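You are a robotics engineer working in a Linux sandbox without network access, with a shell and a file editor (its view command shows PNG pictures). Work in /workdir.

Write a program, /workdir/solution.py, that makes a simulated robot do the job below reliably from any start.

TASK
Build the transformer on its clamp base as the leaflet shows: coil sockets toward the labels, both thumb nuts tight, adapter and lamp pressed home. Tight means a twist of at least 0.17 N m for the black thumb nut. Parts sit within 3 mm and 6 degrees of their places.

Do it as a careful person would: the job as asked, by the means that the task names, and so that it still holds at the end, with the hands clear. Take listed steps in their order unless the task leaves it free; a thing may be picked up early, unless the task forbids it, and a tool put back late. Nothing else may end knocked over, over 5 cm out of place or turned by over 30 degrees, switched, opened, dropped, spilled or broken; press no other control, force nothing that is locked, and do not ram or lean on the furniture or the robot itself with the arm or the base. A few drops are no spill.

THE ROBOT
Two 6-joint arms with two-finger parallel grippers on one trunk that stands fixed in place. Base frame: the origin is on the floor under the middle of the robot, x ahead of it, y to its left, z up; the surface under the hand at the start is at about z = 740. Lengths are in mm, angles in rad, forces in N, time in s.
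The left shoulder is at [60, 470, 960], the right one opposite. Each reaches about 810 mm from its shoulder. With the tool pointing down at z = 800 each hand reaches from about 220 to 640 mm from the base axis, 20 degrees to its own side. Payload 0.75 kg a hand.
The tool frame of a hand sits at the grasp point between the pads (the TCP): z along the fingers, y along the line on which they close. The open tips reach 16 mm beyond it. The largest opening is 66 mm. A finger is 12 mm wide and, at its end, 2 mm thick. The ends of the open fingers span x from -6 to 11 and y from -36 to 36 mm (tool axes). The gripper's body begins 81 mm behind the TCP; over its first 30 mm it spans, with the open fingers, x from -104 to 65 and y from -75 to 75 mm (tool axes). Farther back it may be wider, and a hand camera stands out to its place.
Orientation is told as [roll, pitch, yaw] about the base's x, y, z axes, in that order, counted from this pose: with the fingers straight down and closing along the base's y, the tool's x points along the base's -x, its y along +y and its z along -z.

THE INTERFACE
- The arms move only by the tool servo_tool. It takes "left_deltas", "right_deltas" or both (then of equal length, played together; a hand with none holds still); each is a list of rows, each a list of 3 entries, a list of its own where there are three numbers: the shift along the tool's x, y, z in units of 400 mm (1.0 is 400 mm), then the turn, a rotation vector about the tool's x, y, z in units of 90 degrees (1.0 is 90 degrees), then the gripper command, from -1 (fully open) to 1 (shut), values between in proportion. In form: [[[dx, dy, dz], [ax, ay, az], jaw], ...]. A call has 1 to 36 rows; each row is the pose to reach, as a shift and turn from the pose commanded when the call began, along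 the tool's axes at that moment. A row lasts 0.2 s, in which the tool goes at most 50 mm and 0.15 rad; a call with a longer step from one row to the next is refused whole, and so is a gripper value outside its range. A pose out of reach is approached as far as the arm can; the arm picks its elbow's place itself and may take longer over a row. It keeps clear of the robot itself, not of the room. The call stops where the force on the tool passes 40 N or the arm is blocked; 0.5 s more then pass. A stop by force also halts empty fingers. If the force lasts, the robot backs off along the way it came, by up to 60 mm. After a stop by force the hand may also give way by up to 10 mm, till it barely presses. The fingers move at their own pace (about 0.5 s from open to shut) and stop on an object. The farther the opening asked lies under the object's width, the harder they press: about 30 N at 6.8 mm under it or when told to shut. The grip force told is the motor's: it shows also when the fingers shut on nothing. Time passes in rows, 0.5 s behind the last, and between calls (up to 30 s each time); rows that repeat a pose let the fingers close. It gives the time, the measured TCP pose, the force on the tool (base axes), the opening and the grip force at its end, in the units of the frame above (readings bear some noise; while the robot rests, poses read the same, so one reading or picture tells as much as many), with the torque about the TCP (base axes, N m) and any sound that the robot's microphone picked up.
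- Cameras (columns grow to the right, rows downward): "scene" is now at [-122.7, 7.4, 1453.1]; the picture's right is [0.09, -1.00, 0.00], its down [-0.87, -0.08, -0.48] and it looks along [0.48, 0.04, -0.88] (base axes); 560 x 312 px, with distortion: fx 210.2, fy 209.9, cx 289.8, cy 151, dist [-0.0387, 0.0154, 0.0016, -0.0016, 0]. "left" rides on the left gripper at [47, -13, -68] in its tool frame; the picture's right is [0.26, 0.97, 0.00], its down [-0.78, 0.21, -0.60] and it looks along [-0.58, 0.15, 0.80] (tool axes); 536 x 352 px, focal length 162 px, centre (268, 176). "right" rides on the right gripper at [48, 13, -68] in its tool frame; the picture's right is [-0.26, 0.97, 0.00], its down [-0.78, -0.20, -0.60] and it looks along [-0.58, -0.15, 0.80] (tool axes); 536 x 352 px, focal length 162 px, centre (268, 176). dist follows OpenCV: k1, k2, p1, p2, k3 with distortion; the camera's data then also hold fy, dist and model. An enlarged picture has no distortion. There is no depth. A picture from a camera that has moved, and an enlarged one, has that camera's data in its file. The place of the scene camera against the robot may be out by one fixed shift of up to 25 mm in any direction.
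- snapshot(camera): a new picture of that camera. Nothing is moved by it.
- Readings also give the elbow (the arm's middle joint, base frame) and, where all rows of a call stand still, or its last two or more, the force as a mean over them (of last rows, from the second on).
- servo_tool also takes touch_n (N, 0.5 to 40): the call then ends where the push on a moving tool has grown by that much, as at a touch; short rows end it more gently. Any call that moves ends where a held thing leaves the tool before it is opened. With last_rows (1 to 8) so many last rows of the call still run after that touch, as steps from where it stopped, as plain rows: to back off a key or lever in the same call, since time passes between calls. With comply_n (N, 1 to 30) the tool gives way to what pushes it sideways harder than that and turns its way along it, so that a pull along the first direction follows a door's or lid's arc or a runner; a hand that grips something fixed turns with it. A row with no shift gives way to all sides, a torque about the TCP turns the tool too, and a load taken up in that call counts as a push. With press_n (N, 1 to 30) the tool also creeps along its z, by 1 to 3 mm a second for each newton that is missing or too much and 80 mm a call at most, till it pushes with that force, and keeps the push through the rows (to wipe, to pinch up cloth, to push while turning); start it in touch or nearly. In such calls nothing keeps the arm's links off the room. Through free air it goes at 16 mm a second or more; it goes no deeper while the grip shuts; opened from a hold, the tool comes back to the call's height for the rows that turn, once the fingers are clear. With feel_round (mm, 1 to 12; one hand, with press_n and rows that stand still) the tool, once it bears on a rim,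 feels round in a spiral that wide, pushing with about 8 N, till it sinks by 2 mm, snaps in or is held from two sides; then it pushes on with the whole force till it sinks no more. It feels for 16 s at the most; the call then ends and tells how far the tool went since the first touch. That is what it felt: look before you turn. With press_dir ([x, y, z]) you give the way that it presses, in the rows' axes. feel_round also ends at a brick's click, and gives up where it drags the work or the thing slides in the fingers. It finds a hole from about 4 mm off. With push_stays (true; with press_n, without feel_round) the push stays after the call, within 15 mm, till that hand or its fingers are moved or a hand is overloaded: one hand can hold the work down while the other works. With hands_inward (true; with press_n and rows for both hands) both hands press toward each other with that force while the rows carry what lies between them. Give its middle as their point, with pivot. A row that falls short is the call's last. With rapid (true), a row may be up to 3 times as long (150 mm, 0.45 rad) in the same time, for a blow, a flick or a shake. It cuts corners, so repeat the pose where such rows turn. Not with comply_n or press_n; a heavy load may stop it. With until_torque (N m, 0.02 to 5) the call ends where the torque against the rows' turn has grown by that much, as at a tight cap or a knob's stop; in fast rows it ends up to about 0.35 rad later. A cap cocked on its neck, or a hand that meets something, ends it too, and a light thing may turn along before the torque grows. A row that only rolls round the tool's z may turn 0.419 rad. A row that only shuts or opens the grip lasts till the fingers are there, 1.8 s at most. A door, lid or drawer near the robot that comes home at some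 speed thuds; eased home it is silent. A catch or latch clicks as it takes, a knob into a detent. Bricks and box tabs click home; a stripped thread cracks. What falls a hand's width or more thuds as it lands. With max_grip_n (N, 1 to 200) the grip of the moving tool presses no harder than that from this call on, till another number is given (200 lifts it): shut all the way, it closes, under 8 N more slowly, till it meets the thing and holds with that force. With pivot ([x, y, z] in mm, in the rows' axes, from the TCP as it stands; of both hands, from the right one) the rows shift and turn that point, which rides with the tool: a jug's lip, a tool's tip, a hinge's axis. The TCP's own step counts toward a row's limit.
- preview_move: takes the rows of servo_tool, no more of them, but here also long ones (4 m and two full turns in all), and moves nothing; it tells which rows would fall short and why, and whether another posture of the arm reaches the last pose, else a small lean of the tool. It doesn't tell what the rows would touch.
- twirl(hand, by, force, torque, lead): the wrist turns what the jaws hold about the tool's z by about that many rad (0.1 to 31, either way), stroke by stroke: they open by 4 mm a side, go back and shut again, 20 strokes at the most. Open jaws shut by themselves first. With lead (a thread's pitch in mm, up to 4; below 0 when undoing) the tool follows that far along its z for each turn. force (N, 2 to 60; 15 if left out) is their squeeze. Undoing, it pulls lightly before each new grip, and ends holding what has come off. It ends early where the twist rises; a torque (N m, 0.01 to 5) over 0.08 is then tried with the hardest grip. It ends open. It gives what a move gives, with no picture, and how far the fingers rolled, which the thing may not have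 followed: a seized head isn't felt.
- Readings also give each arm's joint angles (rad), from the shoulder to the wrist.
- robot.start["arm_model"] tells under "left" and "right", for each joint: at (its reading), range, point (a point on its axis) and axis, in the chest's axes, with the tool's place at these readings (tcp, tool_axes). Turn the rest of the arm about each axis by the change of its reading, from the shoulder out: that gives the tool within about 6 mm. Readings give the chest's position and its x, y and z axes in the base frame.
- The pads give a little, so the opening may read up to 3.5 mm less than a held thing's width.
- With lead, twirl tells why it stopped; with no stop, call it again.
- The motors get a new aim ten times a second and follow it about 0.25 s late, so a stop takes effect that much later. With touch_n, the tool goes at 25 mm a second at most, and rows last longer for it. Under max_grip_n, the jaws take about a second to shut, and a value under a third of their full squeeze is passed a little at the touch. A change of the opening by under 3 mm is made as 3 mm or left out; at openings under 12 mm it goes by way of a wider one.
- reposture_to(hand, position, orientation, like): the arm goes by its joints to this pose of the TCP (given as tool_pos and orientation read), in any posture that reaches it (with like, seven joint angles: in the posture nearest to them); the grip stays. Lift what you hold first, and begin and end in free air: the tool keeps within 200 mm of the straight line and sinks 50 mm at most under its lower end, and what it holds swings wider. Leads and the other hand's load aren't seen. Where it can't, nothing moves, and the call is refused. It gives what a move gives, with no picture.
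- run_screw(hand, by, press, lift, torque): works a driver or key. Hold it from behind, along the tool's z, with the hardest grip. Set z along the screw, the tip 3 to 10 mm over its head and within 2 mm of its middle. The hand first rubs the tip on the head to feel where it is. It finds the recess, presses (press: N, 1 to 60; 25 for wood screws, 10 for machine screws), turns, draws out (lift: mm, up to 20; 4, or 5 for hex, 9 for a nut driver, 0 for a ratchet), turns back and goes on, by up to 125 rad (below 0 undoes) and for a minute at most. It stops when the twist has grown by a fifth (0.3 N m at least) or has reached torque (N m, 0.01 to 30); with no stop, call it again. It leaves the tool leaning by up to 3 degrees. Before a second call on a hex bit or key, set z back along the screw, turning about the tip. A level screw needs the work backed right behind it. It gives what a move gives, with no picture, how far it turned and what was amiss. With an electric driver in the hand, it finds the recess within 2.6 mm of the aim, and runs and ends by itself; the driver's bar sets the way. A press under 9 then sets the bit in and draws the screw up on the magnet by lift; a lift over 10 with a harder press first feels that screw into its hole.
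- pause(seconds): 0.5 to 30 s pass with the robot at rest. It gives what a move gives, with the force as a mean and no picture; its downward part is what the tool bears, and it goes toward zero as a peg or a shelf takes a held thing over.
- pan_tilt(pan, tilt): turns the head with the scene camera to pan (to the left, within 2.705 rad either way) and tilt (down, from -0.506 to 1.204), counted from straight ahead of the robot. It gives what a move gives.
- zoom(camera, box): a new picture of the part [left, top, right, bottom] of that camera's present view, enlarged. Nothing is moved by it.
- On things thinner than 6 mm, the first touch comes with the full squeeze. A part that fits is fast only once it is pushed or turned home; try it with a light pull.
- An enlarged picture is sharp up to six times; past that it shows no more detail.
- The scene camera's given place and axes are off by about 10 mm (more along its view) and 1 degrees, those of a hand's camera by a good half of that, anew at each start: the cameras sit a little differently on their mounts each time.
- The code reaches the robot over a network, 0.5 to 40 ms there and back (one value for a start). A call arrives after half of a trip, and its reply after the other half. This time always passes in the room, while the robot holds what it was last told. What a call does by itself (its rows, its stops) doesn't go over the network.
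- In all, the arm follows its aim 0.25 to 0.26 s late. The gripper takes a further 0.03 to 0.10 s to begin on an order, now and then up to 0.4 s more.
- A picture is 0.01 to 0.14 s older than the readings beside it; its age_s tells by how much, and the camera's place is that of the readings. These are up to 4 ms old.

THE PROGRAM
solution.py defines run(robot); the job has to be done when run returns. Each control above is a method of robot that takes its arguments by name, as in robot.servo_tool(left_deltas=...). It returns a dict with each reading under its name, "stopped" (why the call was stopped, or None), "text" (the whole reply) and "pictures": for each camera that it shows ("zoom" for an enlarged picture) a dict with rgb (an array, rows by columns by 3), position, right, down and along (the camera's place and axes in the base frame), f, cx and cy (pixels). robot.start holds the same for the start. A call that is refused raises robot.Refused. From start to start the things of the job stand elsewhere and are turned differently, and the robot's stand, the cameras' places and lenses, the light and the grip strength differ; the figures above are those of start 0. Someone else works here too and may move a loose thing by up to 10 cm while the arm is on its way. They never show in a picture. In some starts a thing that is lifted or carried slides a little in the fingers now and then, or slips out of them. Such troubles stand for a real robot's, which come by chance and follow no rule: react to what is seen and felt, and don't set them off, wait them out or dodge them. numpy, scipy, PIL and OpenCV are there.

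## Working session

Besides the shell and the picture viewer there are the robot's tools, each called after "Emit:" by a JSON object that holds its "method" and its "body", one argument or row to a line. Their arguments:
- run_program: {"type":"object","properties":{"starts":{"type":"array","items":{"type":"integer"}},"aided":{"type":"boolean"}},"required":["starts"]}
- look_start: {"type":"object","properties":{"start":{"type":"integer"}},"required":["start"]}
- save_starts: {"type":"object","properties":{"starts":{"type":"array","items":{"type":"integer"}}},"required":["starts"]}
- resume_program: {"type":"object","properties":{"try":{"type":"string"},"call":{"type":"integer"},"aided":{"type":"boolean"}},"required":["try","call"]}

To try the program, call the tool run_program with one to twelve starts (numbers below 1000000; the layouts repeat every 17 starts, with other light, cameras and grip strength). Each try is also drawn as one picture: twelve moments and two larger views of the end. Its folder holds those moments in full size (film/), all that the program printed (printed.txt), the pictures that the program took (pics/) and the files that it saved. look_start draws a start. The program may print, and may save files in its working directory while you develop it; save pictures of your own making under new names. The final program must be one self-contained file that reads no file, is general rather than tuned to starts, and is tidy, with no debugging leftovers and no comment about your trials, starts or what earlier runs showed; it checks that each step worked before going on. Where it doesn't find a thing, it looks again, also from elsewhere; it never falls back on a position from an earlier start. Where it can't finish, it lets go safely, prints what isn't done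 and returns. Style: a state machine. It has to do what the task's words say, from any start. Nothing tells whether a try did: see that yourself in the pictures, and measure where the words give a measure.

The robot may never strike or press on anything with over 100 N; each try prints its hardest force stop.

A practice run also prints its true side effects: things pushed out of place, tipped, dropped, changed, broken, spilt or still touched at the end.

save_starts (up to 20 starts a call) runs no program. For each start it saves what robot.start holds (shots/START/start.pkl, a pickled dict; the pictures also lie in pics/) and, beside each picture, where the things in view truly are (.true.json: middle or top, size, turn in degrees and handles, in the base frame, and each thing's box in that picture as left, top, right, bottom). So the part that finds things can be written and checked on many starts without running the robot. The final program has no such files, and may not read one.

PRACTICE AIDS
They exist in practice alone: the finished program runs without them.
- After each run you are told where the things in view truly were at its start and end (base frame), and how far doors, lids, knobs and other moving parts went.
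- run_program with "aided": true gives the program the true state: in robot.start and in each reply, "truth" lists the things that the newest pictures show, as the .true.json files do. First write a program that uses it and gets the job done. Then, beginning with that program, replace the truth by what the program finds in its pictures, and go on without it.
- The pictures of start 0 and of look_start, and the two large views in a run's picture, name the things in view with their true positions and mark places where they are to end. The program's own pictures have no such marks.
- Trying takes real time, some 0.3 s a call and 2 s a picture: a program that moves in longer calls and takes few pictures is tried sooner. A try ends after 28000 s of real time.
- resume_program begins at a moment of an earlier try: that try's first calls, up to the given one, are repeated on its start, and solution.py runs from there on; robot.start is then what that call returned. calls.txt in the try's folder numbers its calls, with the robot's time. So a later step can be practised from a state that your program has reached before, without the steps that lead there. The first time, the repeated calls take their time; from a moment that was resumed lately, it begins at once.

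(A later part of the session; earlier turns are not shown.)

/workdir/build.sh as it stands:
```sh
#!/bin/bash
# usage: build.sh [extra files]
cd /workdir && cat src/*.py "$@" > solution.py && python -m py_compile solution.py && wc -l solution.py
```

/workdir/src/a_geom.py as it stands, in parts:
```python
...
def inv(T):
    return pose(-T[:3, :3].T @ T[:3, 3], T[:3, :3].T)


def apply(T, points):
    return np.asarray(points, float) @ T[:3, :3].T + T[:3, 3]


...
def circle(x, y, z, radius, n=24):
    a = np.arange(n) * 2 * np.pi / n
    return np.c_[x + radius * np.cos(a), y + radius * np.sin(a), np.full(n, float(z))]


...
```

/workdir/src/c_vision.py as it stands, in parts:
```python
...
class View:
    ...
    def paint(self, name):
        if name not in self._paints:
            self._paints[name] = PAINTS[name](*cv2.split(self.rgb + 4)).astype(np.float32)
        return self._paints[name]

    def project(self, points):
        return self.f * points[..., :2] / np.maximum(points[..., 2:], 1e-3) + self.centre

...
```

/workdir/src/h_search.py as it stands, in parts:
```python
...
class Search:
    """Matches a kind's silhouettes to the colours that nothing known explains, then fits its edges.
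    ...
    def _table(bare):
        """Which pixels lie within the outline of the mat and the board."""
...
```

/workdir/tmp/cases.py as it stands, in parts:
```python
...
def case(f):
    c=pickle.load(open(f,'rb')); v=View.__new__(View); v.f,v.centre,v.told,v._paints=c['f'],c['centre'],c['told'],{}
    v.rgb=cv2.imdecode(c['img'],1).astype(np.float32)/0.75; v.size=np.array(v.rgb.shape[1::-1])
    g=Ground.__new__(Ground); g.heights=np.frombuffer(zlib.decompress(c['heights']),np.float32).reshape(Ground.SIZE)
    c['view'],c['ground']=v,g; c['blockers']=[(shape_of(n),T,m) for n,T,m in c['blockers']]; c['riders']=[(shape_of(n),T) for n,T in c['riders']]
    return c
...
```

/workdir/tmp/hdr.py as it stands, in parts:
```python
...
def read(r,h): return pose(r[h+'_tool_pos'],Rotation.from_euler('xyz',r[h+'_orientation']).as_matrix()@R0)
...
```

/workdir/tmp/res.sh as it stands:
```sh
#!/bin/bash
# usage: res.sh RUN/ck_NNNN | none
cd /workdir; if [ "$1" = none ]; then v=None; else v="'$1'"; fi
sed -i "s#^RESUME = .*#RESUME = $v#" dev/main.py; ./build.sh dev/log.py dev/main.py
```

```bash
cd /workdir && cat src/j_job.py
```

```text
# ---------------------------------------------------------------------------
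# The leaflet's steps
# ---------------------------------------------------------------------------

class Step:
    """A part, the thing that takes it, and its seat on that thing.

    depth: the height over the seat at which it enters its guide.  stop: the height at which it stands
    until it is fastened.  play: how far it is usually off when seated, and slack: how far it may seem
    to be, in mm and degrees.  layer: it covers lower layers.  lean: how far the hand aims past the stop."""

    def __init__(self, part, holder, seat, depth, play, slack, layer=None, stop=0.0, lean=2.0):
        self.part, self.holder, self.seat = part, holder, pose(seat)
        self.depth, self.play, self.slack, self.layer, self.stop, self.lean = depth, play, slack, layer, stop, lean
        self.fast, self.done, self.misplaced = False, False, False
        self.tries, self.turned = 0, 0.0

    @property
    def goal(self):
        return self.holder.place @ self.seat

    @property
    def built(self):
        return self.part.known and self.part.parent is self.holder

    def twin(self):
        """Of the turns that leave the part the same, the one that brings it nearest to its seat."""
        return max(self.part.kind.twins, key=lambda R: np.trace(self.goal[:3, :3].T @ self.part.place[:3, :3] @ R))

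    def offset(self):
        """How the part is off its seat, along the seat's axes."""
        off = change_between(self.goal, self.part.place @ pose(rotation=self.twin()))
        off[5] *= self.part.kind is not NUT
        return off

    def near(self):
        off = self.offset()
        return norm(off[:2]) < 10 and norm(off[3:]) < 12 * DEG and -8 < off[2] < self.depth + 3

    def entered(self):
        if self.fast or self.turned > 2 * np.pi:
            return self.near()
        off = self.offset()
        return (norm(off[:2]) < self.slack[0] and abs(off[5]) < self.slack[1] * DEG and norm(off[3:5]) < 6 * DEG
                and -5 < off[2] < max(self.depth - 3, 2))

    def confirm(self):
        """Takes in that the part is in its guide, and notes whether that completes the step."""
        self.part.flip(self.twin())
        height = self.offset()[2]
        if self.fast:
            self.done = height < 3.5
        else:
            self.done = height < (0.8 if self.stop else 2) and self.part.kind is not NUT
        if self.done or self.stop:
            (shift, yaw), tilt = self.play, 1 if self.stop else 0.15
            self.part.tie(self.seat, spread((shift, shift, 0.2 if self.done else 6), (tilt, tilt, yaw)))

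    def lose(self):
        self.part.hang_on(None)
        self.fast, self.done = False, False

    def covers(self, other):
        return self.built and None not in (self.layer, other.layer) and self.layer > other.layer

    def awkwardness(self, T):
        """A cost for tool poses at the seat: what is screwed or pressed is best held and seen from above."""
        lean = np.arccos(np.clip(-T[:, 2, 2], -1, 1))
        return (lean ** 2 + 2.5 * ramp(T[:, 2, 0], -0.6, -1)) * bool(self.stop)


def leaflet_steps(things):
    """The steps in the leaflet's order. The bar is let go without leaning, which would shift the yoke under it."""
    _, _, base, red, blue, bar, core, yoke, lamp, adapter, *nuts = things
    return [Step(core, base, (0, 0, POCKET_FLOOR + 35), 19, (0.5, 0.5), (4, 4), layer=0),
            Step(blue, core, (-LEG_X, 0, 7), 50, (0.5, 2), (4, 7), layer=1),
            Step(red, core, (LEG_X, 0, 7), 50, (0.5, 2), (4, 7), layer=1),
            Step(yoke, core, (0, 0, 45), 0, (3, 5), (1.7, 3), layer=2),
            Step(bar, base, (0, 0, 109), 24, (0.6, 0.4), (4, 2.5), layer=3, lean=-1),
            Step(nuts[0], base, (-POST_X, 0, 121.5), 14, (0.3, 60), (4, 1), stop=5.5),
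            Step(nuts[1], base, (POST_X, 0, 121.5), 14, (0.3, 60), (4, 1), stop=5.5),
            Step(adapter, blue, (0, SOCKET_Y, 11.5), 15, (0.5, 1), (4, 7), stop=6),
            Step(lamp, red, (0, SOCKET_Y, 11.5), 15, (0.5, 1), (4, 7), stop=6)]


# ---------------------------------------------------------------------------
# The job: a state machine. Each state is a method that returns the next one.
# ---------------------------------------------------------------------------

class Job:
    """Works through the steps; step, arm and transfer tell what is being done just now."""

    MAX_TRIES = 40  # grasps and setbacks for one step
    HEAD_POSES = ((0.0, 0.85), (0.15, 0.8), (-0.15, 0.9))
    NUT_OPENING = 42.0  # mm
    LIGHT_GRIP, FULL_GRIP = 10, 200  # N
    SNUG, TIGHT = 0.18, 0.36  # N m as read, with up to 0.1 of the wrist's own friction
    THREAD = 38.0  # rad that a nut turns before it bears on the bar
    PUSHES = (10, 16, 22, 28, 34)  # N
    HOME = 0.4  # mm over its seat, under which a module is past its catch
    FEELERS = [(0, 0), (0, 0), (0, 1.4), (0, -1.4), (1.4, 0), (-1.4, 0), (0, -2.6), (0, 2.6)]  # mm beside a guide

    def __init__(self, robot):
        self.bench = Bench(robot)
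        self.steps = leaflet_steps(self.bench.things)
        self.step, self.arm, self.transfer = self.steps[0], self.bench.arms[0], None
        self.calibrated, self.settled, self.mishaps, self.aside = False, False, 0, np.zeros(3)

    @property
    def part(self):
        return self.step.part

    @property
    def camera(self):
        return self.bench.eyes[self.arm]

    @property
    def target(self):
        """The tool's pose at which it takes the part."""
        return self.part.place @ self.transfer.grasp

    def after_setback(self, state, trouble):
        """The state that follows one which has failed."""
        print(f"{self.part.name}: {trouble}")
        self.step.tries += 1
        self.mishaps += 1
        if state in (self.approach, self.grasp):
            self.arm.grudges.append(self.target)
        if state == self.finish:
            return self.report
        if state == self.give_up:
            return self.finish
        return self.recover if self.step.tries <= self.MAX_TRIES else self.give_up

    # Looking and deciding

    def start(self):
        for arm in self.bench.arms:
            arm.take_over()
        return self.search

    def search(self):
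        """Looks over the table with the arms out of the way, and closer for what the next step needs."""
        bench = self.bench
        for arm in bench.arms:
            bench.park(arm)
        if not bench.board.known:
            bench.aim_head(*self.HEAD_POSES[self.step.tries % len(self.HEAD_POSES)])
        bench.survey()
        if not bench.board.known:
            raise Setback("the board is not in sight")
        if bench.base.known and not self.calibrated:
            for arm in bench.arms[::-1]:
                bench.calibrate(arm)
            self.calibrated = True
        self.pick_step()
        for thing in (bench.base, self.part):
            if not thing.known and not bench.hunt(thing):
                bench.decoys.clear()
                raise Setback(f"the {thing.name} is not in sight")
        return self.check

    def check(self):
        """Looks from close by whether the part put on last sits in its place, and the loose yoke in its own."""
        bench = self.bench
        clamped = any(step.turned for step in self.steps)
        verdicts = {step: [] for step in self.steps
                    if step.built and (not step.done or step.part.kind is YOKE and not clamped)}
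        for step in verdicts:
            step.part.doubt(spread(1.2, 1.2))
        looks = 0
        for arm, yaw in itertools.product(sorted(bench.arms, key=lambda arm: arm is not self.arm), (25, 65, -10)):
            unsure = [step for step, said in verdicts.items() if "in" not in said and len(said) < 2]
            if not unsure or looks == 4:
                break
            parts = [step.part for step in unsure]
            if bench.view_from(arm, np.mean([part.middle for part in parts], 0), 180, yaw, leans=(30, 45, 15, 0)):
                looks += 1
                seen = bench.measure_assembly(bench.eyes[arm], [bench.base] + parts)
                if seen[bench.base] == 0:
                    raise Setback("the base is not where it was")
                say('  check', *[f'{s.part.name} {seen[s.part] and round(seen[s.part], 2)} {dq(s.offset())}' for s in unsure], truth_off(self))  #dev
                for step in unsure:
                    if seen[step.part] == 0:
                        verdicts[step].append("gone")
                    elif (seen[step.part] or 0) > 0.38:
                        verdicts[step].append("in" if step.entered() else "off")
        for step, said in verdicts.items():
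            if "in" in said or not said and step.entered():
                step.confirm()
            elif len(said) > 1 or not step.done:
                step.lose()
                step.misplaced = step.part.known = "off" in said
        return self.choose

    def pick_step(self):
        """Takes up the first step that is not done; a post gets the nearest nut that is free."""
        self.step = step = next((step for step in self.steps if not step.done), self.step)
        if step.part.kind is NUT and not step.built:
            rival = next(other for other in self.steps if other.part.kind is NUT and other is not step)
            own, other = (norm(s.part.middle - step.goal[:3, 3]) if s.part.known else np.inf for s in (step, rival))
            if other < own and not rival.built:
                step.part, rival.part = rival.part, step.part

    def choose(self):
        """Decides what to do next, and with which hand and grasp."""
        bench = self.bench
        self.pick_step()
        step = self.step
        if step.done:
            return self.finish if self.settled else self.settle
        step.tries += 1
        if step.tries > self.MAX_TRIES:
            return self.give_up
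        if not (self.part.known and bench.base.known and self.calibrated):
            return self.search
        if not step.built and not step.misplaced and step.near():
            self.part.hang_on(step.holder)
            return self.check
        if self.part.kind is NUT and step.built:
            return self.run_down
        bench.lay_on_ground(self.part)
        in_the_way = [other for other in self.steps if other.covers(step)]
        self.step = in_the_way[-1] if in_the_way else step
        space = Space(bench.others(self.part))
        toward_seat = None if in_the_way else plan_transfer(space, bench.arms, step)
        self.transfer = toward_seat or plan_removal(space, bench.arms, self.part)
        if not self.transfer:
            return self.inspect
        self.arm, self.mishaps = self.transfer.arm, 0
        say(self.part.name, self.arm.side, 'at', pq(self.part.place), 'grasp', pq(self.transfer.grasp), 'rest', self.transfer.rest is not None and pq(self.transfer.rest))  #dev
        return self.approach

    def inspect(self):
        """Takes a close look at a part that seems to lie where no hand can take it."""
        bench, point = self.bench, self.part.middle
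        self.step.lose()
        for arm in bench.arms_near(point):
            if bench.view_from(arm, point, 200, (30, 75, -10)[self.step.tries % 3]):
                self.find_nearby(arm)
                return self.choose
        self.part.known = False
        raise Setback("it is out of reach")

    def find_nearby(self, arm, seen=0.0):
        """Searches around the place where the part was expected and so much of its outline was seen."""
        bench, part, point = self.bench, self.part, self.part.middle
        favourites = [(part.place, spread(1, 2))] if seen else []
        part.known = bench.locate_near(arm, part, point, part.shape.radius + 40, favourites) or seen > 0.38
        if not part.known:
            bench.decoys.append((part.kind, point))
            raise Setback("it is not where it was")

    # Picking up

    def approach(self):
        """Hovers over the part and makes sure that it lies as planned."""
        bench, arm, part = self.bench, self.arm, self.part
        bench.make_room_for(arm)
        space, planned = Space(bench.others()), part.place
        at_part = arm.posture_for(self.target)
        for height in (55, 75, 100, 130, 165):
            hover = raised(at_part, height)
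            points, room = body(arm, hover[None], FULL_OPENING)
            if not space.cramped(points, room + 6).any():
                break
        arm.travel(plan_path(space, arm, hover))
        arm.set_jaw(FULL_OPENING)
        part.doubt(spread((2, 2, 0.3), (1, 1, 3), planned))
        bench.lay_on_ground(part)
        seen = bench.measure(self.camera, [part])[0] or 0
        if seen < (0.42 if part.seen_closely else 0.65):
            self.step.lose()
            self.find_nearby(arm, seen)
        moved = change_between(planned, part.place)
        return self.grasp if norm(moved[:3]) < 3 and norm(moved[3:]) < 5 * DEG else self.choose

    def grasp(self):
        """Steers the open fingers around the part by sight, shuts them and lifts it."""
        bench, arm, part, transfer = self.bench, self.arm, self.part, self.transfer
        arm.set_jaw(transfer.opening)
        bench.go(arm, shifted(self.target, 35 * UP))
        bench.see_fingers(arm)
        for height in (16, 0, 0):
            if bench.measure(self.camera, [part], least=0.2)[0] == 0:
                raise Setback("it is not where it was")
            target = shifted(self.target, height * UP)
            say('  off', dq(change_between(target, arm.place)))  #dev
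            if norm(change_between(target, arm.place)[:3]) > 2:
                arm.slide(target, 7, free=height > 0, dwell=1)
        if norm(change_between(target, arm.place)[:3]) > 9:
            raise Setback("the hand does not get to it")
        arm.set_jaw(0, max_grip_n=self.FULL_GRIP)
        say('  width', arm.opening, transfer.width, arm.reply[arm.side + '_finger_force'])  #dev
        if not transfer.width - 4.5 < arm.opening < transfer.span + 2:
            raise Setback("it is not between the fingers")
        plugged = self.step.built and self.step.stop
        self.step.lose()
        self.step.misplaced, self.step.turned, self.aside, arm.sounds = False, 0.0, np.zeros(3), ""
        held = inv(arm.place) @ part.place
        skew = np.cross(held[:3, :3] @ transfer.axis, Y_AXIS)
        squared = ramp(arm.opening + 1.5, transfer.span, transfer.width) if transfer.span > transfer.width + 2 else 1
        centre = apply(held, transfer.point)
        settled = pose(centre * (1, 0, 1), turn(squared * skew)) @ pose(-centre) @ held
        part.put(arm.tool, settled, spread(0, norm(skew) / DEG / 3))
        arm.load, part.seen_closely = part, True
        part.doubt(sliding(part, 1.8, 4))
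        if plugged:
            part.flip(self.step.twin())
            return self.press
        bench.rise(arm)
        self.see_load()
        say('  in hand', dq(change_between(transfer.grasp, inv(part.local))))  #dev
< truncated lines 316-358 >
...T)
                transfer.grasp, transfer.point = pose(rotation=twin) @ transfer.grasp, twin @ transfer.point
                return self.align
        usual, *unusual = (nearest_twin(part.kind, R, TOOL_DOWN @ part.local[:3, :3]) for R in part.kind.rests)
        toppling = [rot_x(angle * DEG) for angle in (50, 130, 230, 310) if part.kind is BAR]  # it then falls flat
        planned = [] if transfer.rest is None else [transfer.rest]
        spares = (resting_places(space, part.kind, turns) for turns in ([usual], toppling, unusual) if turns)
        for places in filter(None, itertools.chain([planned], spares)):
            costs = costs_at(places, 30) + clumsiness(np.array(places) @ inv(part.local))
            if np.isfinite(costs.min()):
                transfer.to_seat, transfer.rest = False, places[costs.argmin()]
                return self.set_down
        return self.abandon

    def set_down(self):
        """Puts the part on a free patch of the board, to be taken anew."""
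        bench, arm, part, rest = self.bench, self.arm, self.part, self.transfer.rest
        bench.go(arm, shifted(rest, 20 * UP) @ inv(part.local))
        self.see_load()
        view = View(self.camera.enlarge(self.camera.size / 2, 1), self.camera.gain)
        for thing in (bench.board, bench.base):
            bench.fit(self.camera, view, thing)
        arm.slide(shifted(rest, 5 * UP) @ inv(part.local), 7, dwell=1)
        arm.slide(shifted(rest, -2 * UP) @ inv(part.local), 3, free=False, dwell=1)
        self.let_go()
        part.put(None, pose(np.r_[part.place[:2, 3], rest[2, 3]], rest[:3, :3]), spread((2, 2, 0.3), (1, 1, 4), rest))
        bench.rise(arm)
        part.known = bench.measure(self.camera, [part])[0] != 0
        return self.choose

    def abandon(self):
        """Lowers the part onto the freest spot of the board, and lets it settle as it will."""
        bench, arm, part = self.bench, self.arm, self.part
        space, options = Space(bench.others()), []
        hand, room = hand_skin(arm.side, 2 * round(arm.opening / 2))
        points = np.vstack([hand, apply(part.local, part.kind.skin)])
        room = np.r_[room, np.full(len(part.kind.skin), 3)]
        turns = [rot_z(yaw) @ rot_y(-0.3) @ TOOL_DOWN @ rot_z(roll) for yaw in SIDES for roll in (0, 1.5, 3)]
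        for R, x, y in itertools.product([arm.place[:3, :3], *turns], range(260, 560, 30), range(-260, 261, 30)):
            T = pose((x, y, 0), R)
            T[2, 3] = (space.grown(apply(T, points), room) - apply(T, points)[:, 2]).max()
            fall = apply(T @ part.local, part.kind.skin)[:, 2].min() - BOARD_TOP
            cost = strain(arm.posture_for(T), 0.08) + clumsiness(T) + abs(fall) / 3 + np.hypot(x - 380, y) / 60
            options.append((cost, T))
        for _, T in sorted(options, key=lambda option: option[0])[:60:5]:
            with contextlib.suppress(Setback):
                bench.go(arm, shifted(T, 15 * UP))
                arm.slide(T, 4, free=False, dwell=1)
                break
        self.let_go()
        part.known = False
        bench.rise(arm)
        return self.search

    def let_go(self):
        self.arm.set_jaw(self.transfer.span + RELEASE_PLAY)
        self.part.hang_on(None)
        self.arm.load = None

    # Fitting a part into its seat

    def tool_at(self, height):
        """The tool's pose that holds the part so high over its seat."""
        return self.step.goal @ pose(height * UP + self.aside) @ inv(self.part.local)

    def watch(self):
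        """Measures the held part against its seat; returns how it is off."""
        bench, step = self.bench, self.step
        near = self.see_load(step.holder)
        far = bench.measure_assembly(bench.head, [self.part, step.holder], [self.part])
        if not any(seen[thing] for seen in (near, far) for thing in (bench.base, step.holder)):
            raise Setback("the base is not where it was")
        say('  off seat', dq(step.offset()), 'F', self.arm.reply[self.arm.side + '_ft_force'], truth_off(self))  #dev
        return step.offset()

    def hover(self, *heights, free=False):
        """Holds the part at each of the heights over the mouth of its guide; free tells that it starts untouched."""
        for k, height in enumerate(heights):
            self.arm.slide(self.tool_at(self.step.depth + height), 4, free=free or k > 0, dwell=1)
            self.watch()

    def align(self):
        """Brings the part right over the mouth of its guide."""
        bench, arm, step = self.bench, self.arm, self.step
        self.aside = np.zeros(3)
        bench.go(arm, self.tool_at(step.depth + 16))
        before = self.part.local
        self.watch()
        slid = change_between(before, self.part.local)
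        if norm(slid[:3]) > 5 or norm(slid[3:]) > 6 * DEG:
            return self.carry
        if not any(node is step.holder and np.allclose(T, step.seat) for node, T, _ in self.part.haunts):
            self.part.haunts += [(step.holder, shifted(step.seat, height * UP), spread((2, 2, 3), 4))
                                 for height in {0, step.stop, step.depth}]
        self.hover(9, 5, 2, free=True)
        return self.insert if step.depth else self.land

    def land(self):
        """Sets a part that has no guide down on its seat, again and again until it lands true."""
        for attempt in range(8):
            self.arm.slide(self.tool_at(-1.5), 4, free=False, dwell=1)
            off = self.watch()
            if norm(off[:2]) < 0.7 + 0.1 * attempt and off[2] < 1.5 and self.step.entered():
                return self.release
            self.aside[:2] = np.clip(self.aside[:2] - 0.4 * off[:2], -1.5, 1.5)
            self.hover(5, 2)
        raise Setback("it does not land true")

    def insert(self):
        """Lowers the part along its guide as far as it goes without force."""
        arm, step = self.arm, self.step
        if not any(self.feel_into_guide(k) for k in range(len(self.FEELERS))):
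            raise Setback("it comes down on the rim")
        arm.slide(self.tool_at(step.stop - step.lean), 4, free=False, dwell=1)
        height = self.watch()[2]
        if not step.entered() or not step.stop and height > max(step.depth / 4, 2):
            raise Setback("it does not go down")
        return self.press if self.part.kind in (ADAPTER, LAMP) else self.release

    def feel_into_guide(self, attempt):
        """Lowers the part gently at or beside the mouth of its guide; returns whether it goes in."""
        arm, step = self.arm, self.step
        if attempt:
            self.aside = np.r_[self.FEELERS[attempt], 0.0]
            self.hover(5, 2)
        for sunk in (6,) if step.stop else (6, 9):
            arm.slide(self.tool_at(step.depth - sunk), 2, free=False, dwell=1)
            if self.watch()[2] > step.depth - sunk + 3.5:
                return False
        return True

    def press(self):
        """Pushes a module down harder and harder, until it is heard to snap home or the hardest push is reached."""
        arm, step = self.arm, self.step
        height, jammed = step.stop, False
        with contextlib.suppress(Setback):
            for push in self.PUSHES:
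                if jammed or not arm.bear_down(push):
                    break
                say('  push', push, arm.reply[arm.side + '_ft_force'], arm.reply.get('heard'), truth_off(self))  #dev
                if "snap" in arm.sounds:
                    break
                height = self.watch()[2]
                jammed = height > step.stop + 2.5
        if jammed:
            raise Setback("it jams in the sockets")
        step.fast, arm.push = "snap" in arm.sounds or height < self.HOME, np.zeros(3)
        arm.grudges.append(arm.place)
        return self.release

    def release(self):
        """Lets go of the part at its seat and looks how it has settled."""
        bench, arm, step, part = self.bench, self.arm, self.step, self.part
        height = step.offset()[2]
        self.let_go()
        part.hang_on(step.holder)
        part.shift(np.r_[0, 0, -height / 2, 0, 0, 0])
        part.doubt(spread((0.7, 0.7, abs(height) / 2 + 1), 1))
        bench.rise(arm)
        if not arm.synced:
            arm.take_over()
        bench.base.doubt(spread((1, 1, 0), (0, 0, 0.5)))
        seen = bench.measure_assembly(self.camera, [part, step.holder])[part]
        say('  released', dq(step.offset()), truth_off(self))  #dev
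        return self.run_down if part.kind is NUT and seen and step.entered() else self.check

    # Screwing a nut

    def centre_on_nut(self, roll):
        """Brings the open fingers around the nut, with the last joint at the angle roll."""
        bench, arm, nut = self.bench, self.arm, self.part
        for _ in range(5):
            nut.doubt(spread((0, 0, 0.5), 0))
            if bench.measure_assembly(self.camera, [bench.base, nut])[nut] == 0:
                raise Setback("it is not on its stud")
            T = upright_pose(arm, nut.middle) @ pose(rotation=rot_z(roll))
            off = change_between(T, arm.place)
            if norm(off[:2]) < 0.9 and abs(off[2]) < 1.2:
                break
            arm.slide(shifted(T, 8 * UP * (off[2] < -15)), 5, dwell=1)

    def grip_nut(self, roll, force):
        """Shuts the fingers on the nut's head; again if that draws them up or down toward the bar."""
        for _ in range(4):
            self.centre_on_nut(roll)
            self.arm.set_jaw(0, max_grip_n=force)
            drawn = change_between(upright_pose(self.arm, self.part.middle), self.arm.place)[2]
            say('  gripped', round(drawn, 1), self.arm.opening)  #dev
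            if 20.5 < self.arm.opening < 26 and abs(drawn) < 3.5:
                return
            self.arm.squeeze(self.NUT_OPENING)
        raise Setback("it is not between the fingers")

    def turn_nut(self, roll):
        """Turns the last joint to the angle roll; returns the twist that the nut then bears."""
        self.step.turned += roll - self.arm.posture[5]
        self.arm.roll(roll)
        if not 12 < self.arm.opening < 26:
            raise Setback("it has slipped from the fingers")
        return self.arm.twist

    def run_down(self):
        """Spins the nut down its stud in long strokes with a light grip, until it is close over the bar."""
        bench, step, nut = self.bench, self.step, self.part
        if step.turned > 2.5 * self.THREAD:
            return self.give_up
        step.fast = False
        step.confirm()
        self.arm = arm = bench.arms_near(nut.middle)[0]
        bench.make_room_for(arm)
        bench.go(arm, shifted(upright_pose(arm, nut.middle) @ pose(rotation=rot_z(-2)), 25 * UP))
        arm.set_jaw(self.NUT_OPENING)
        bench.see_fingers(arm)
        snug = False
        while step.turned < self.THREAD - 5 and not snug:
            self.grip_nut(-2, self.LIGHT_GRIP)
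            snug, step.tries = self.turn_nut(2) > self.SNUG, 0
            say('  stroke twist', round(arm.twist, 2), arm.opening, 'h', step.offset()[2].round(1), truth_off(self))  #dev
            arm.squeeze(self.NUT_OPENING)
            arm.roll(-2)
            nut.shift(np.r_[-0.6 * UP, 0, 0, 0])
        return self.tighten

    def tighten(self):
        """Turns the nut on in small steps with the full grip, until it has twice resisted firmly."""
        arm = self.arm
        for _ in range(8):
            arm.roll(-1.3)
            self.grip_nut(-1.3, self.FULL_GRIP)
            twists, angle = [0], -1.3
            while angle < 1.3 and not self.step.fast:
                angle += 0.07 if max(twists[-2:]) > self.SNUG else 0.2
                twists.append(self.turn_nut(angle))
                self.step.fast = sum(twist > self.TIGHT for twist in twists) >= 2
            say('  tighten', np.round(twists[1:], 2), arm.opening, arm.reply.get('heard'), 'h', self.step.offset()[2].round(1), truth_off(self))  #dev
            arm.squeeze(self.NUT_OPENING)
            if self.step.fast:
                self.bench.rise(arm)
                return self.check
        raise Setback("it does not get tight")

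    # The end, and setbacks

    def settle(self):
        """Leans lightly on the bar, since pressing the modules may have left the core tilted under it."""
        bench, bar = self.bench, next(step.part for step in self.steps if step.part.kind is BAR)
        self.arm = arm = bench.arms_near(bar.middle)[0]
        self.settled = True
        bench.make_room_for(arm)
        bench.go(arm, upright_pose(arm, bar.middle + 35 * UP))
        if bench.measure_assembly(self.camera, [bench.base, bar])[bench.base] == 0:
            raise Setback("the base is not where it was")
        arm.set_jaw(0)
        arm.slide(upright_pose(arm, bar.middle + 12 * UP), 5, dwell=1)
        arm.slide(upright_pose(arm, bar.middle + 3 * UP), 2, free=False, dwell=8)
        say('  settled', arm.reply[arm.side + '_ft_force'])  #dev
        bench.rise(arm)
        return self.finish

    def recover(self):
        """Frees the hand; then tries again with the part that it holds, or takes a fresh look."""
        bench, arm = self.bench, self.arm
        arm.push = np.zeros(3)
        if self.holds_part():
            if self.mishaps == 2:
                arm.grudges.append(arm.place)
            with contextlib.suppress(Setback):
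                bench.rise(arm, 15)
            arm.take_over()
            if self.mishaps > 5:
                return self.abandon
            if bench.measure(bench.head, [bench.base])[0] == 0:
                bench.locate(bench.head, bench.head.panorama(bench.WORK_AREA, 1150), bench.base)
                bench.base.known = True
            self.see_load()
            return self.carry
        if arm.load:
            arm.load.hang_on(None)
            arm.load.known, arm.load = False, None
        if self.mishaps > 3 and not self.step.built:
            self.part.known = False
        if arm.jaw < arm.opening - 1:
            arm.squeeze(min(arm.opening + GRASP_PLAY, FULL_OPENING))
        if arm.place[2, 3] < BOARD_TOP + 180:
            with contextlib.suppress(Setback):
                bench.rise(arm)
        for arm in bench.arms:
            if not arm.synced:
                arm.take_over()
        return self.search

    def give_up(self):
        if self.holds_part():
            self.bench.rise(self.arm, 15)
            self.abandon()
        return self.finish

    def finish(self):
        for arm in self.bench.arms:
            self.bench.park(arm)
        return self.report

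    def report(self):
        undone = [step.part.name for step in self.steps if not step.done]
        print("Not done: " + ", ".join(undone) if undone else "The transformer is built.")


def run(robot):
    job = Job(robot)
    state = job.start
    while state:
        try:
            state = state()
        except (Setback, robot.Refused, np.linalg.LinAlgError) as trouble:
            state = job.after_setback(state, trouble)
```

```bash
cd /workdir && sed -n 312,362p src/j_job.py; cat tmp/cases.py | head -50; cat tmp/cs.py
```

```text
            return self.press
        bench.rise(arm)
        self.see_load()
        say('  in hand', dq(change_between(transfer.grasp, inv(part.local))))  #dev
        return self.carry

    def holds_part(self):
        return self.arm.load is not None and self.arm.opening > self.transfer.width - 4.5

    def see_load(self, around=None):
        """Measures how the part sits in the fingers, and in the same picture the assembly around a thing."""
        bench, part = self.bench, self.part
        if not self.holds_part():
            raise Setback("it has slipped from the fingers")
        part.doubt(sliding(part, 0.6, 0.8))
        if around:
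            seen = bench.measure_assembly(self.camera, [part, around], [part])
        else:
            seen = {part: bench.measure(self.camera, [part])[0]}
        if seen[part] is not None and seen[part] < 0.4:
            part.doubt(sliding(part, 6, 15))
            if bench.measure(self.camera, [part])[0] == 0:
                raise Setback("it has slid in the fingers")
        return seen

    def holds_firmly(self):
        """Whether the pads still cover enough of a part that is to be turned or pressed."""
        off = apply(self.part.local, self.transfer.point) - apply(inv(self.transfer.grasp), self.transfer.point)
        return not self.step.stop or (abs(off[0]) < 4.5 and off[2] < 4.5)

    # Putting down

    def carry(self):
        """Decides where the part can go with the grasp that the hand truly has."""
        arm, part, step, transfer = self.arm, self.part, self.step, self.transfer
        space = Space(self.bench.others())

        def costs_at(places, lift):
            tools = np.array(places) @ inv(part.local)
            return posture_costs(space, arm, tools, arm.weight, transfer.span + RELEASE_PLAY, lift, lenient=True)

        if transfer.to_seat and self.mishaps < 2 and self.holds_firmly():
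            goals = np.array([step.goal @ pose(rotation=twin) for twin in part.kind.twins])
            costs = costs_at(goals, step.depth + 14) + step.awkwardness(goals @ inv(part.local))
            if np.isfinite(costs.min()):
                twin = part.kind.twins[costs.argmin()]
                part.flip(twin.T)
                transfer.grasp, transfer.point = pose(rotation=twin) @ transfer.grasp, twin @ transfer.point
                return self.align
        usual, *unusual = (nearest_twin(part.kind, R, TOOL_DOWN @ part.local[:3, :3]) for R in part.kind.rests)
        toppling = [rot_x(angle * DEG) for angle in (50, 130, 230, 310) if part.kind is BAR]  # it then falls flat
exec(open('/workdir/tmp/lib2.py').read())
import zlib
def shape_of(n): return globals()[n].shape if isinstance(n,str) and isinstance(globals()[n],Kind) else globals()[n] if isinstance(n,str) else fingers(round(n))
def case(f):
    c=pickle.load(open(f,'rb')); v=View.__new__(View); v.f,v.centre,v.told,v._paints=c['f'],c['centre'],c['told'],{}
    v.rgb=cv2.imdecode(c['img'],1).astype(np.float32)/0.75; v.size=np.array(v.rgb.shape[1::-1])
    g=Ground.__new__(Ground); g.heights=np.frombuffer(zlib.decompress(c['heights']),np.float32).reshape(Ground.SIZE)
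    c['view'],c['ground']=v,g; c['blockers']=[(shape_of(n),T,m) for n,T,m in c['blockers']]; c['riders']=[(shape_of(n),T) for n,T in c['riders']]
    return c
def solve(c,on=False):
    s=Search(c['view'],c['eye'],globals()[c['kind']],c['ground'],c['blockers'],on); return s,s.best(c['doubt'],c['fav'],c['decoys'],c['riders'])
def one(f):
    c=case(f); t0=time.time(); k=globals()[c['kind']]; s,(r,T,cov,fit)=solve(c); v=c['view']
    inview=[t for t in c['truth'] if v.holds(v.project(apply(inv(c['eye']),np.array(t[0],float))),5)]
    T=fit and c['eye']@fit.T; t=min(c['truth'],key=lambda t:norm(apply(T,k.shape.middle)-t[0])) if fit and c['truth'] else None
    err=norm(apply(T,k.shape.middle)-t[0]) if t else -1
    ax=2 if k is not YOKE else 0
    tilt=np.degrees(np.arccos(np.clip(T[2,2],-1,1))) if fit else -1
    return dict(name=os.path.basename(f)[:-4],r=r,old=c['rating'],sup=fit.support if fit else 0,err=err,tilt=tilt,ttilt=t[2] if t else -1,inview=len(inview),head=v.f==1150,t=time.time()-t0,T=T)
def show(x): return '%-32s %s r%.2f (was %.2f) s%.2f err %3.0f tilt %3.0f/%3.0f view%d %.1fs'%(x['name'],'H' if x['head'] else 'h',x['r'],x['old'],x['sup'],x['err'],x['tilt'],x['ttilt'],x['inview'],x['t'])
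if __name__=='__main__':
    from multiprocessing import Pool
    cv2.setNumThreads(1); fs=sorted(f for p in sys.argv[2:] or [''] for f in glob.glob(f'/workdir/cases/*{p}*'))
    with Pool(2) as p: res=p.map(one,fs,1)
    pickle.dump(res,open(f'/workdir/tmp/res_{sys.argv[1]}.pkl','wb'))
    good=lambda x:x['r']>0.62 and 0<=x['err']<(45 if x['head'] else 15) and x['sup']>0.45
    print(len(res),'cases; good',sum(map(good,res)),'missed',sum(x['r']<=0.62 and x['inview']>0 for x in res),'doubtful',sum(x['r']>0.62 and not good(x) for x in res),'time',sum(x['t'] for x in res))
    if os.environ.get('V'):
        for x in res:
            if not good(x) and (x['inview'] or x['r']>0.62) or os.environ['V']=='2': print(show(x))
import sys,pickle
good=lambda x:x['r']>0.62 and 0<=x['err']<(45 if x['head'] else 15) and x['sup']>0.45
def show(x): return '%-28s %s r%.2f s%.2f e%.0f tilt %.0f/%.0f v%d'%(x['name'].replace('start',''),'H' if x['head'] else 'h',x['r'],x['sup'],x['err'],x['tilt'],x['ttilt'],x['inview'])
a=pickle.load(open(f'/workdir/tmp/res_{sys.argv[1]}.pkl','rb'))
if len(sys.argv)==2:
    for x in a:
        if not good(x) and (x['inview'] or x['r']>0.62): print(show(x))
else:
    b={x['name']:x for x in pickle.load(open(f'/workdir/tmp/res_{sys.argv[2]}.pkl','rb'))}
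    for x in a:
        y=b.get(x['name'])
        if y and (good(x)!=good(y) or (x['r']>0.62)!=(y['r']>0.62) or abs(x['tilt']-y['tilt'])%180>6 and x['r']>0.62 and abs(x['tilt']+y['tilt']-180)>6): print(show(x),' <- ',show(y)[28:])
```

```bash
cd /workdir && cat src/h_search.py
```

```text
# ---------------------------------------------------------------------------
# Finding a thing anywhere in a view
# ---------------------------------------------------------------------------

@functools.lru_cache
def lying_turns(kind):
    """The different turns in which a thing can lie, each with a cost for being unusual."""
    turns = {}
    for (rank, rest), yaw in itertools.product(enumerate(kind.rests), range(0, 360, 3 if kind is BAR else 10)):
        R = rot_z(yaw * DEG) @ rest
        turns.setdefault(max(tuple((R @ twin).round(2).ravel() + 0.0) for twin in kind.twins), (R, 0.06 * min(rank, 2)))
    return list(turns.values())


def fill(image, pixels, value):
    hull = cv2.convexHull((pixels.clip(-2e4, 2e4) * 16).astype(np.int32))
    cv2.fillConvexPoly(image, hull, value, cv2.LINE_8, 4)


class Search:
    """Matches a kind's silhouettes to the colours that nothing known explains, then fits its edges.

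    With on_things, the coloured faces of the known things count as a ground on which it may lie."""

    def __init__(self, view, eye, kind, ground, blockers, on_things=False):
        self.view, self.eye, self.kind, self.ground, self.blockers = view, eye, kind, ground, blockers
        wood, mat = view.paint("wood"), view.paint("mat")
        self.unexplained, backdrop = np.ones_like(mat), np.zeros_like(mat)
        for shape, place, _ in blockers:
            for solid in shape.solids:
                seen, coloured = apply(place, solid.corners), on_things and solid.paint in ("navy", "red", "blue")
                if seen[:, 2].max() > 10:
                    fill(backdrop if coloured else self.unexplained, view.project(seen), int(coloured))
        self.unexplained = cv2.erode(self.unexplained, np.ones((3, 3), np.uint8))
        if on_things:
            backdrop *= np.max([view.paint(name) for name in {"slate", "red", "blue"} - set(kind.colours)], 0)
        bare = mat if kind is BOARD else np.max([wood, mat, backdrop], 0)
        colour = np.max([view.paint(name) for name in kind.colours], 0) * (1 - backdrop)
        painted, shiny, beside = 1.5 * colour - 0.5 - 0.5 * bare, 0.6 - 1.2 * bare, -colour
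        on_table = self.unexplained * self._table(np.maximum(wood, mat))
        self.merits = cv2.merge([painted, shiny, beside]) * (on_table if kind.grips else self.unexplained)[..., None]
        self.colour = colour * on_table

    @staticmethod
    def _table(bare):
        """Which pixels lie within the outline of the mat and the board."""
        count, labels, stats, _ = cv2.connectedComponentsWithStats((cv2.blur(bare, (9, 9)) > 0.6).astype(np.uint8))
        table = np.zeros_like(bare)
        if count > 1:
            large = 1 + np.flatnonzero(stats[1:, 4] > 0.1 * stats[1:, 4].max())
            fill(table, np.argwhere(np.isin(labels, large))[:, ::-1], 1)
        return table

    def point(self, pixel, height):
        """Where the line of sight through a pixel reaches a height."""
        ray = self.eye[:3, :3] @ self.view.rays(pixel)
        return self.eye[:3, 3] + ray * (height - self.eye[2, 3]) / min(ray[2], -0.05)

    def pixels_per_mm(self, point):
        return self.view.f / norm(point - self.eye[:3, 3])

    def seeds(self, count):
        """Pixels in the middle of patches of the right colour and about the right size."""
        height = BOARD_TOP + np.ptp(self.kind.shape.corners, axis=0).min() / 2
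        size = np.sqrt(np.sort(np.ptp(self.kind.shape.corners, axis=0))[1:].prod())
        shrink = max(size * self.pixels_per_mm(self.point(self.view.size / 2, height)) / 16, 1)
        small = cv2.resize(self.colour, None, fx=1 / shrink, fy=1 / shrink, interpolation=cv2.INTER_AREA)
        blurred = [cv2.GaussianBlur(small, (0, 0), sigma, borderType=cv2.BORDER_CONSTANT) for sigma in (4, 12)]
        response, found = blurred[0] - 0.8 * blurred[1], []
        while len(found) < count and response.max() > 0.05:
            cell = np.unravel_index(response.argmax(), response.shape)[::-1]
            cv2.circle(response, cell, 11, 0, -1)
            pixel = (np.array(cell) + 0.5) * shrink - 0.5
            x, y, _ = self.point(pixel, height)
            if 170 < x < (1100 if self.kind is LEAFLET else 780) and abs(y) < 500:
                found.append(pixel)
        return found

    def lying(self, pixel, R, floor):
        """The pose with the turn R whose middle is seen at the pixel."""
        middle = R @ self.kind.shape.middle
        return pose(self.point(pixel, floor + middle[2] - (self.kind.skin @ R[2]).min()) - middle, R)

    def match(self, poses, reach):
        """For poses near each other: their best merits, and where their middles are then seen."""
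        shape, back = self.kind.shape, inv(self.eye)
        middle = apply(poses[0], shape.middle)
        scale = min(30 / (shape.radius * self.pixels_per_mm(middle)), 1)
        half, reach = 44, int(30 * reach)
        centre = self.view.project(apply(back, middle))
        levels = int(np.log2(1 / scale))
        merits = self.merits[::2 ** levels, ::2 ** levels]
        warp = np.c_[scale * 2 ** levels * np.eye(2), half + reach - scale * centre]
        patch = cv2.warpAffine(merits, warp, (2 * (half + reach) + 1,) * 2)
        for T in poses:
            seen = back @ T
            origin = self.view.project(apply(seen, shape.middle))
            stamp = np.zeros((2 * half + 1, 2 * half + 1, 3), np.float32)

            def draw(corners, weights):
                fill(stamp, (self.view.project(apply(seen, corners)) - origin) * scale + half, weights)

            for solid in sorted(shape.solids, key=lambda s: -norm(apply(seen, s.middle))):
                draw(solid.corners, (0, 1, 0) if solid.paint in ("steel", "bulb") else (1, 0, 0))
            whole = stamp.sum(2)
            stamp[..., 2] = cv2.dilate(whole, np.ones((7, 7), np.uint8)) - whole
            for outline, normal, paint, _ in shape.marks:
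                if paint == "sheen" and normal @ T[2, :3] > 0.5:
                    stamp[..., 1] = 0  # the other faces mirror the ground
                    draw(outline, (1, 0, 0))
            _, merit, _, at = cv2.minMaxLoc(cv2.matchTemplate(patch, stamp, cv2.TM_CCORR))
            yield merit / max(stamp[..., :2].sum(), 1), centre + (np.array(at) - reach) / scale

    def rest(self, pixel, R, ceiling=np.inf):
        """Where a thing seen at the pixel with about the turn R rests, and how well that is known."""
        T = self.lying(pixel, R, BOARD_TOP if np.isinf(ceiling) else ceiling)
        for _ in range(3):
            T, flat = self.ground.settle(self.kind, pose(T[:3, 3], R), ceiling)
            middle = apply(T, self.kind.shape.middle)
            T = shifted(T, self.point(pixel, middle[2]) - middle)
        size = max(self.kind.shape.radius / 40, 1)
        height, tilt = (0.3 / size, 0.4 / size ** 2) if flat else (1.5, 4)
        return T, spread((2.5 * size, 2.5 * size, height), (tilt, tilt, 8), T)

    def rests(self, pixel, R):
        """The same for each of the levels that pass closely under the line of sight."""
        line = np.array([self.point(pixel, height) for height in np.arange(TABLE_TOP, TABLE_TOP + 160, 2)])
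        floors = self.ground.under(line)
        levels, counts = np.unique(floors[np.abs(line[:, 2] - floors - 18) < 14].round(1), return_counts=True)
        found = [self.rest(pixel, R)]
        for level in levels[counts > 2][:3]:
            T, covariance = self.rest(pixel, R, level)
            if not any(same_place(self.kind, T, other, 5, 6) for other, _ in found):
                found.append((T, covariance))
        return found

    def leaning(self, T):
        """Poses that look much like T, but with one side propped up."""
        shape = self.kind.shape
        pixel = self.view.project(apply(inv(self.eye) @ T, shape.middle))
        floor = apply(T, self.kind.skin)[:, 2].min()
        level = np.argsort(np.abs(T[2, :3]))[:2]
        widths = np.ptp(shape.corners, axis=0)[level[::-1]]
        for (axis, width), lift in itertools.product(zip(level, widths), (-18, -9, 9, 18)):
            R = T[:3, :3] @ turn(LEVEL[axis] * np.arcsin(np.clip(lift / width, -0.65, 0.65)))
            tilts = np.full(3, 3.0)
            tilts[level] = 200 / widths
            yield self.lying(pixel, R, max(floor, TABLE_TOP)), spread(3.5, tilts)

    def best(self, camera_doubt, favourites, decoys, riders):
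        """The best (rating, pose, covariance, fit) of all.

        favourites: (pose, covariance) to try as well.  decoys: points where the thing was looked for in vain.
        riders: (shape, pose on the thing) of what is built on it."""
        def rated(T, covariance, cost):
            seen, covariance = inv(self.eye) @ T, covariance + spread((10 * (self.kind is BAR), 0, 0), 0)
            across = adjoint(inv(seen))
            blockers = self.blockers + [(shape, seen @ place, 3) for shape, place in riders]
            fit = Fit(self.view, self.kind.shape, seen, covariance + across @ camera_doubt @ across.T, blockers)
            if fit.count <= 12:
                return 0, None, None, None
            merit, _ = next(self.match([self.eye @ fit.T], 0))
            return merit + fit.support * min(fit.visible + 0.4, 1) - cost, T, covariance, fit

        def suspicion(pixel):
            return 0.35 * sum(norm(self.point(pixel, decoy[2]) - decoy) < 15 for decoy in decoys)

        turns, guesses = lying_turns(self.kind), []
        for seed in self.seeds(6 + len(decoys)):
            floor = float(self.ground.under(self.point(seed, BOARD_TOP)))
            matches = self.match([self.lying(seed, R, min(floor, BOARD_TOP)) for R, _ in turns], 0.8)
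            guesses += [(merit, pixel, R, cost + suspicion(pixel)) for (merit, pixel), (R, cost) in zip(matches, turns)]
        guesses.sort(key=lambda guess: guess[3] - guess[0])
        results, taken = [rated(T, covariance, -0.15) for T, covariance in favourites], []
        for merit, pixel, R, cost in guesses:
            if merit - cost < max(guesses[0][0] - guesses[0][3] - 0.25, 0.1) or len(taken) >= 6:
                break
            T = self.lying(pixel, R, BOARD_TOP)
            if not any(same_place(self.kind, T, other, 0.6 * self.kind.shape.radius, 35) for other in taken):
                taken.append(T)
                results += [rated(*rest, cost) for rest in self.rests(pixel, R)]
        results = [max([(0, None, None, None)] + results, key=lambda result: result[0])]
        rating, _, _, fit = results[0]
        if self.kind.grips and rating > 0.3 and fit.support < 0.45:
            cost = 0.12 + suspicion(self.view.project(apply(fit.T, self.kind.shape.middle)))
            results += [rated(*lean, cost) for lean in self.leaning(self.eye @ fit.T)]
        return max(results, key=lambda result: result[0] + 0.5 * (result[3].support if result[3] else 0))


def mismatch(kind, T, goal):
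    """By how many mm and degrees the pose T misses goal, or a twin of goal."""
    angle = min(norm(turn_of(T[:3, :3].T @ goal[:3, :3] @ twin)) for twin in kind.twins)
    return norm(apply(T, kind.shape.middle) - apply(goal, kind.shape.middle)), angle / DEG


def same_place(kind, T, other, distance, angle):
    return bool((np.array(mismatch(kind, T, other)) < (distance, angle)).all())
```

```bash
cd /workdir && tmp/res.sh none >/dev/null; time OMP_NUM_THREADS=1 python tmp/cases.py n3; python tmp/cs.py n3 n2
```

```text
349 cases; good 270 missed 54 doubtful 5 time 506.6035361289978
035_47_0798_LAMP             h r0.77 s0.48 e6 tilt 89/90 v1  <-   h r0.96 s0.56 e198 tilt 106/90 v1
035_47_0815_LAMP             h r0.87 s0.54 e6 tilt 90/90 v1  <-   h r0.87 s0.27 e219 tilt 90/90 v1
038_56_0305_BAR              H r1.26 s0.70 e4 tilt 53/138 v1  <-   H r1.30 s0.72 e18 tilt 67/138 v1
038_56_0382_BAR              h r0.00 s0.00 e-1 tilt -1/-1 v1  <-   h r1.30 s0.77 e14 tilt 94/90 v1
038_56_0402_BAR              h r0.00 s0.00 e-1 tilt -1/-1 v1  <-   h r0.84 s0.71 e2 tilt 89/90 v1
038_56_0473_BAR              h r0.00 s0.00 e-1 tilt -1/-1 v1  <-   h r1.25 s0.73 e3 tilt 90/90 v1
038_56_0583_BAR              h r0.00 s0.00 e-1 tilt -1/-1 v1  <-   h r1.12 s0.69 e8 tilt 89/90 v1
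038_56_0669_BAR              h r0.00 s0.00 e-1 tilt -1/-1 v1  <-   h r1.06 s0.70 e4 tilt 90/90 v1
038_59_0820_LAMP             h r0.00 s0.00 e-1 tilt -1/-1 v1  <-   h r0.73 s0.60 e4 tilt 90/90 v1
real	4m17.267s
user	8m20.476s
sys	0m5.033s
```

```bash
cd /workdir && cat > tmp/t80.py <<'EOF'
import sys
names=sys.argv[1:]
sys.argv=sys.argv[:1]
exec(open('/workdir/tmp/cases.py').read().split("if __name__")[0])
ims=[]
for n in names:
    f=glob.glob(f'/workdir/cases/*{n}*')[0]
    c=case(f); v=c['view']
    wood,mat=v.paint('wood'),v.paint('mat')
    tb=Search._table(np.maximum(wood,mat))
    im=np.clip(v.rgb*0.75,0,255).astype(np.uint8).copy()
    cs,_=cv2.findContours(tb.astype(np.uint8),cv2.RETR_LIST,cv2.CHAIN_APPROX_SIMPLE)
    cv2.drawContours(im,cs,-1,(255,0,255),2)
    for t in c['truth']:
        p=v.project(apply(inv(c['eye']),np.array(t[0],float))); cv2.circle(im,tuple(int(a) for a in p),6,(0,255,0),1)
    print(n,c['truth'],c['eye'][:3,3].round())
    ims.append(cv2.resize(im,(536,352)))
while len(ims)%2: ims.append(ims[0]*0)
out=np.vstack([np.hstack(ims[i:i+2]) for i in range(0,len(ims),2)])
cv2.imwrite('/workdir/tmp/a.png',out[...,::-1])
EOF
rm -f tmp/a.png; python tmp/t80.py 038_56_0382 038_56_0473 038_59_0820 035_47_0798
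```

```text
038_56_0382 [([451.0, 235.0, 760.0], -45.0, 90)] [ 440.  325. 1003.]
038_56_0473 [([451.0, 235.0, 760.0], -45.0, 90)] [ 440.  325. 1003.]
038_59_0820 [([594.0, 41.0, 748.0], 9.0, 90)] [365. -31. 955.]
035_47_0798 [([344.0, -190.0, 757.0], -140.0, 90)] [ 308. -117.  821.]
```

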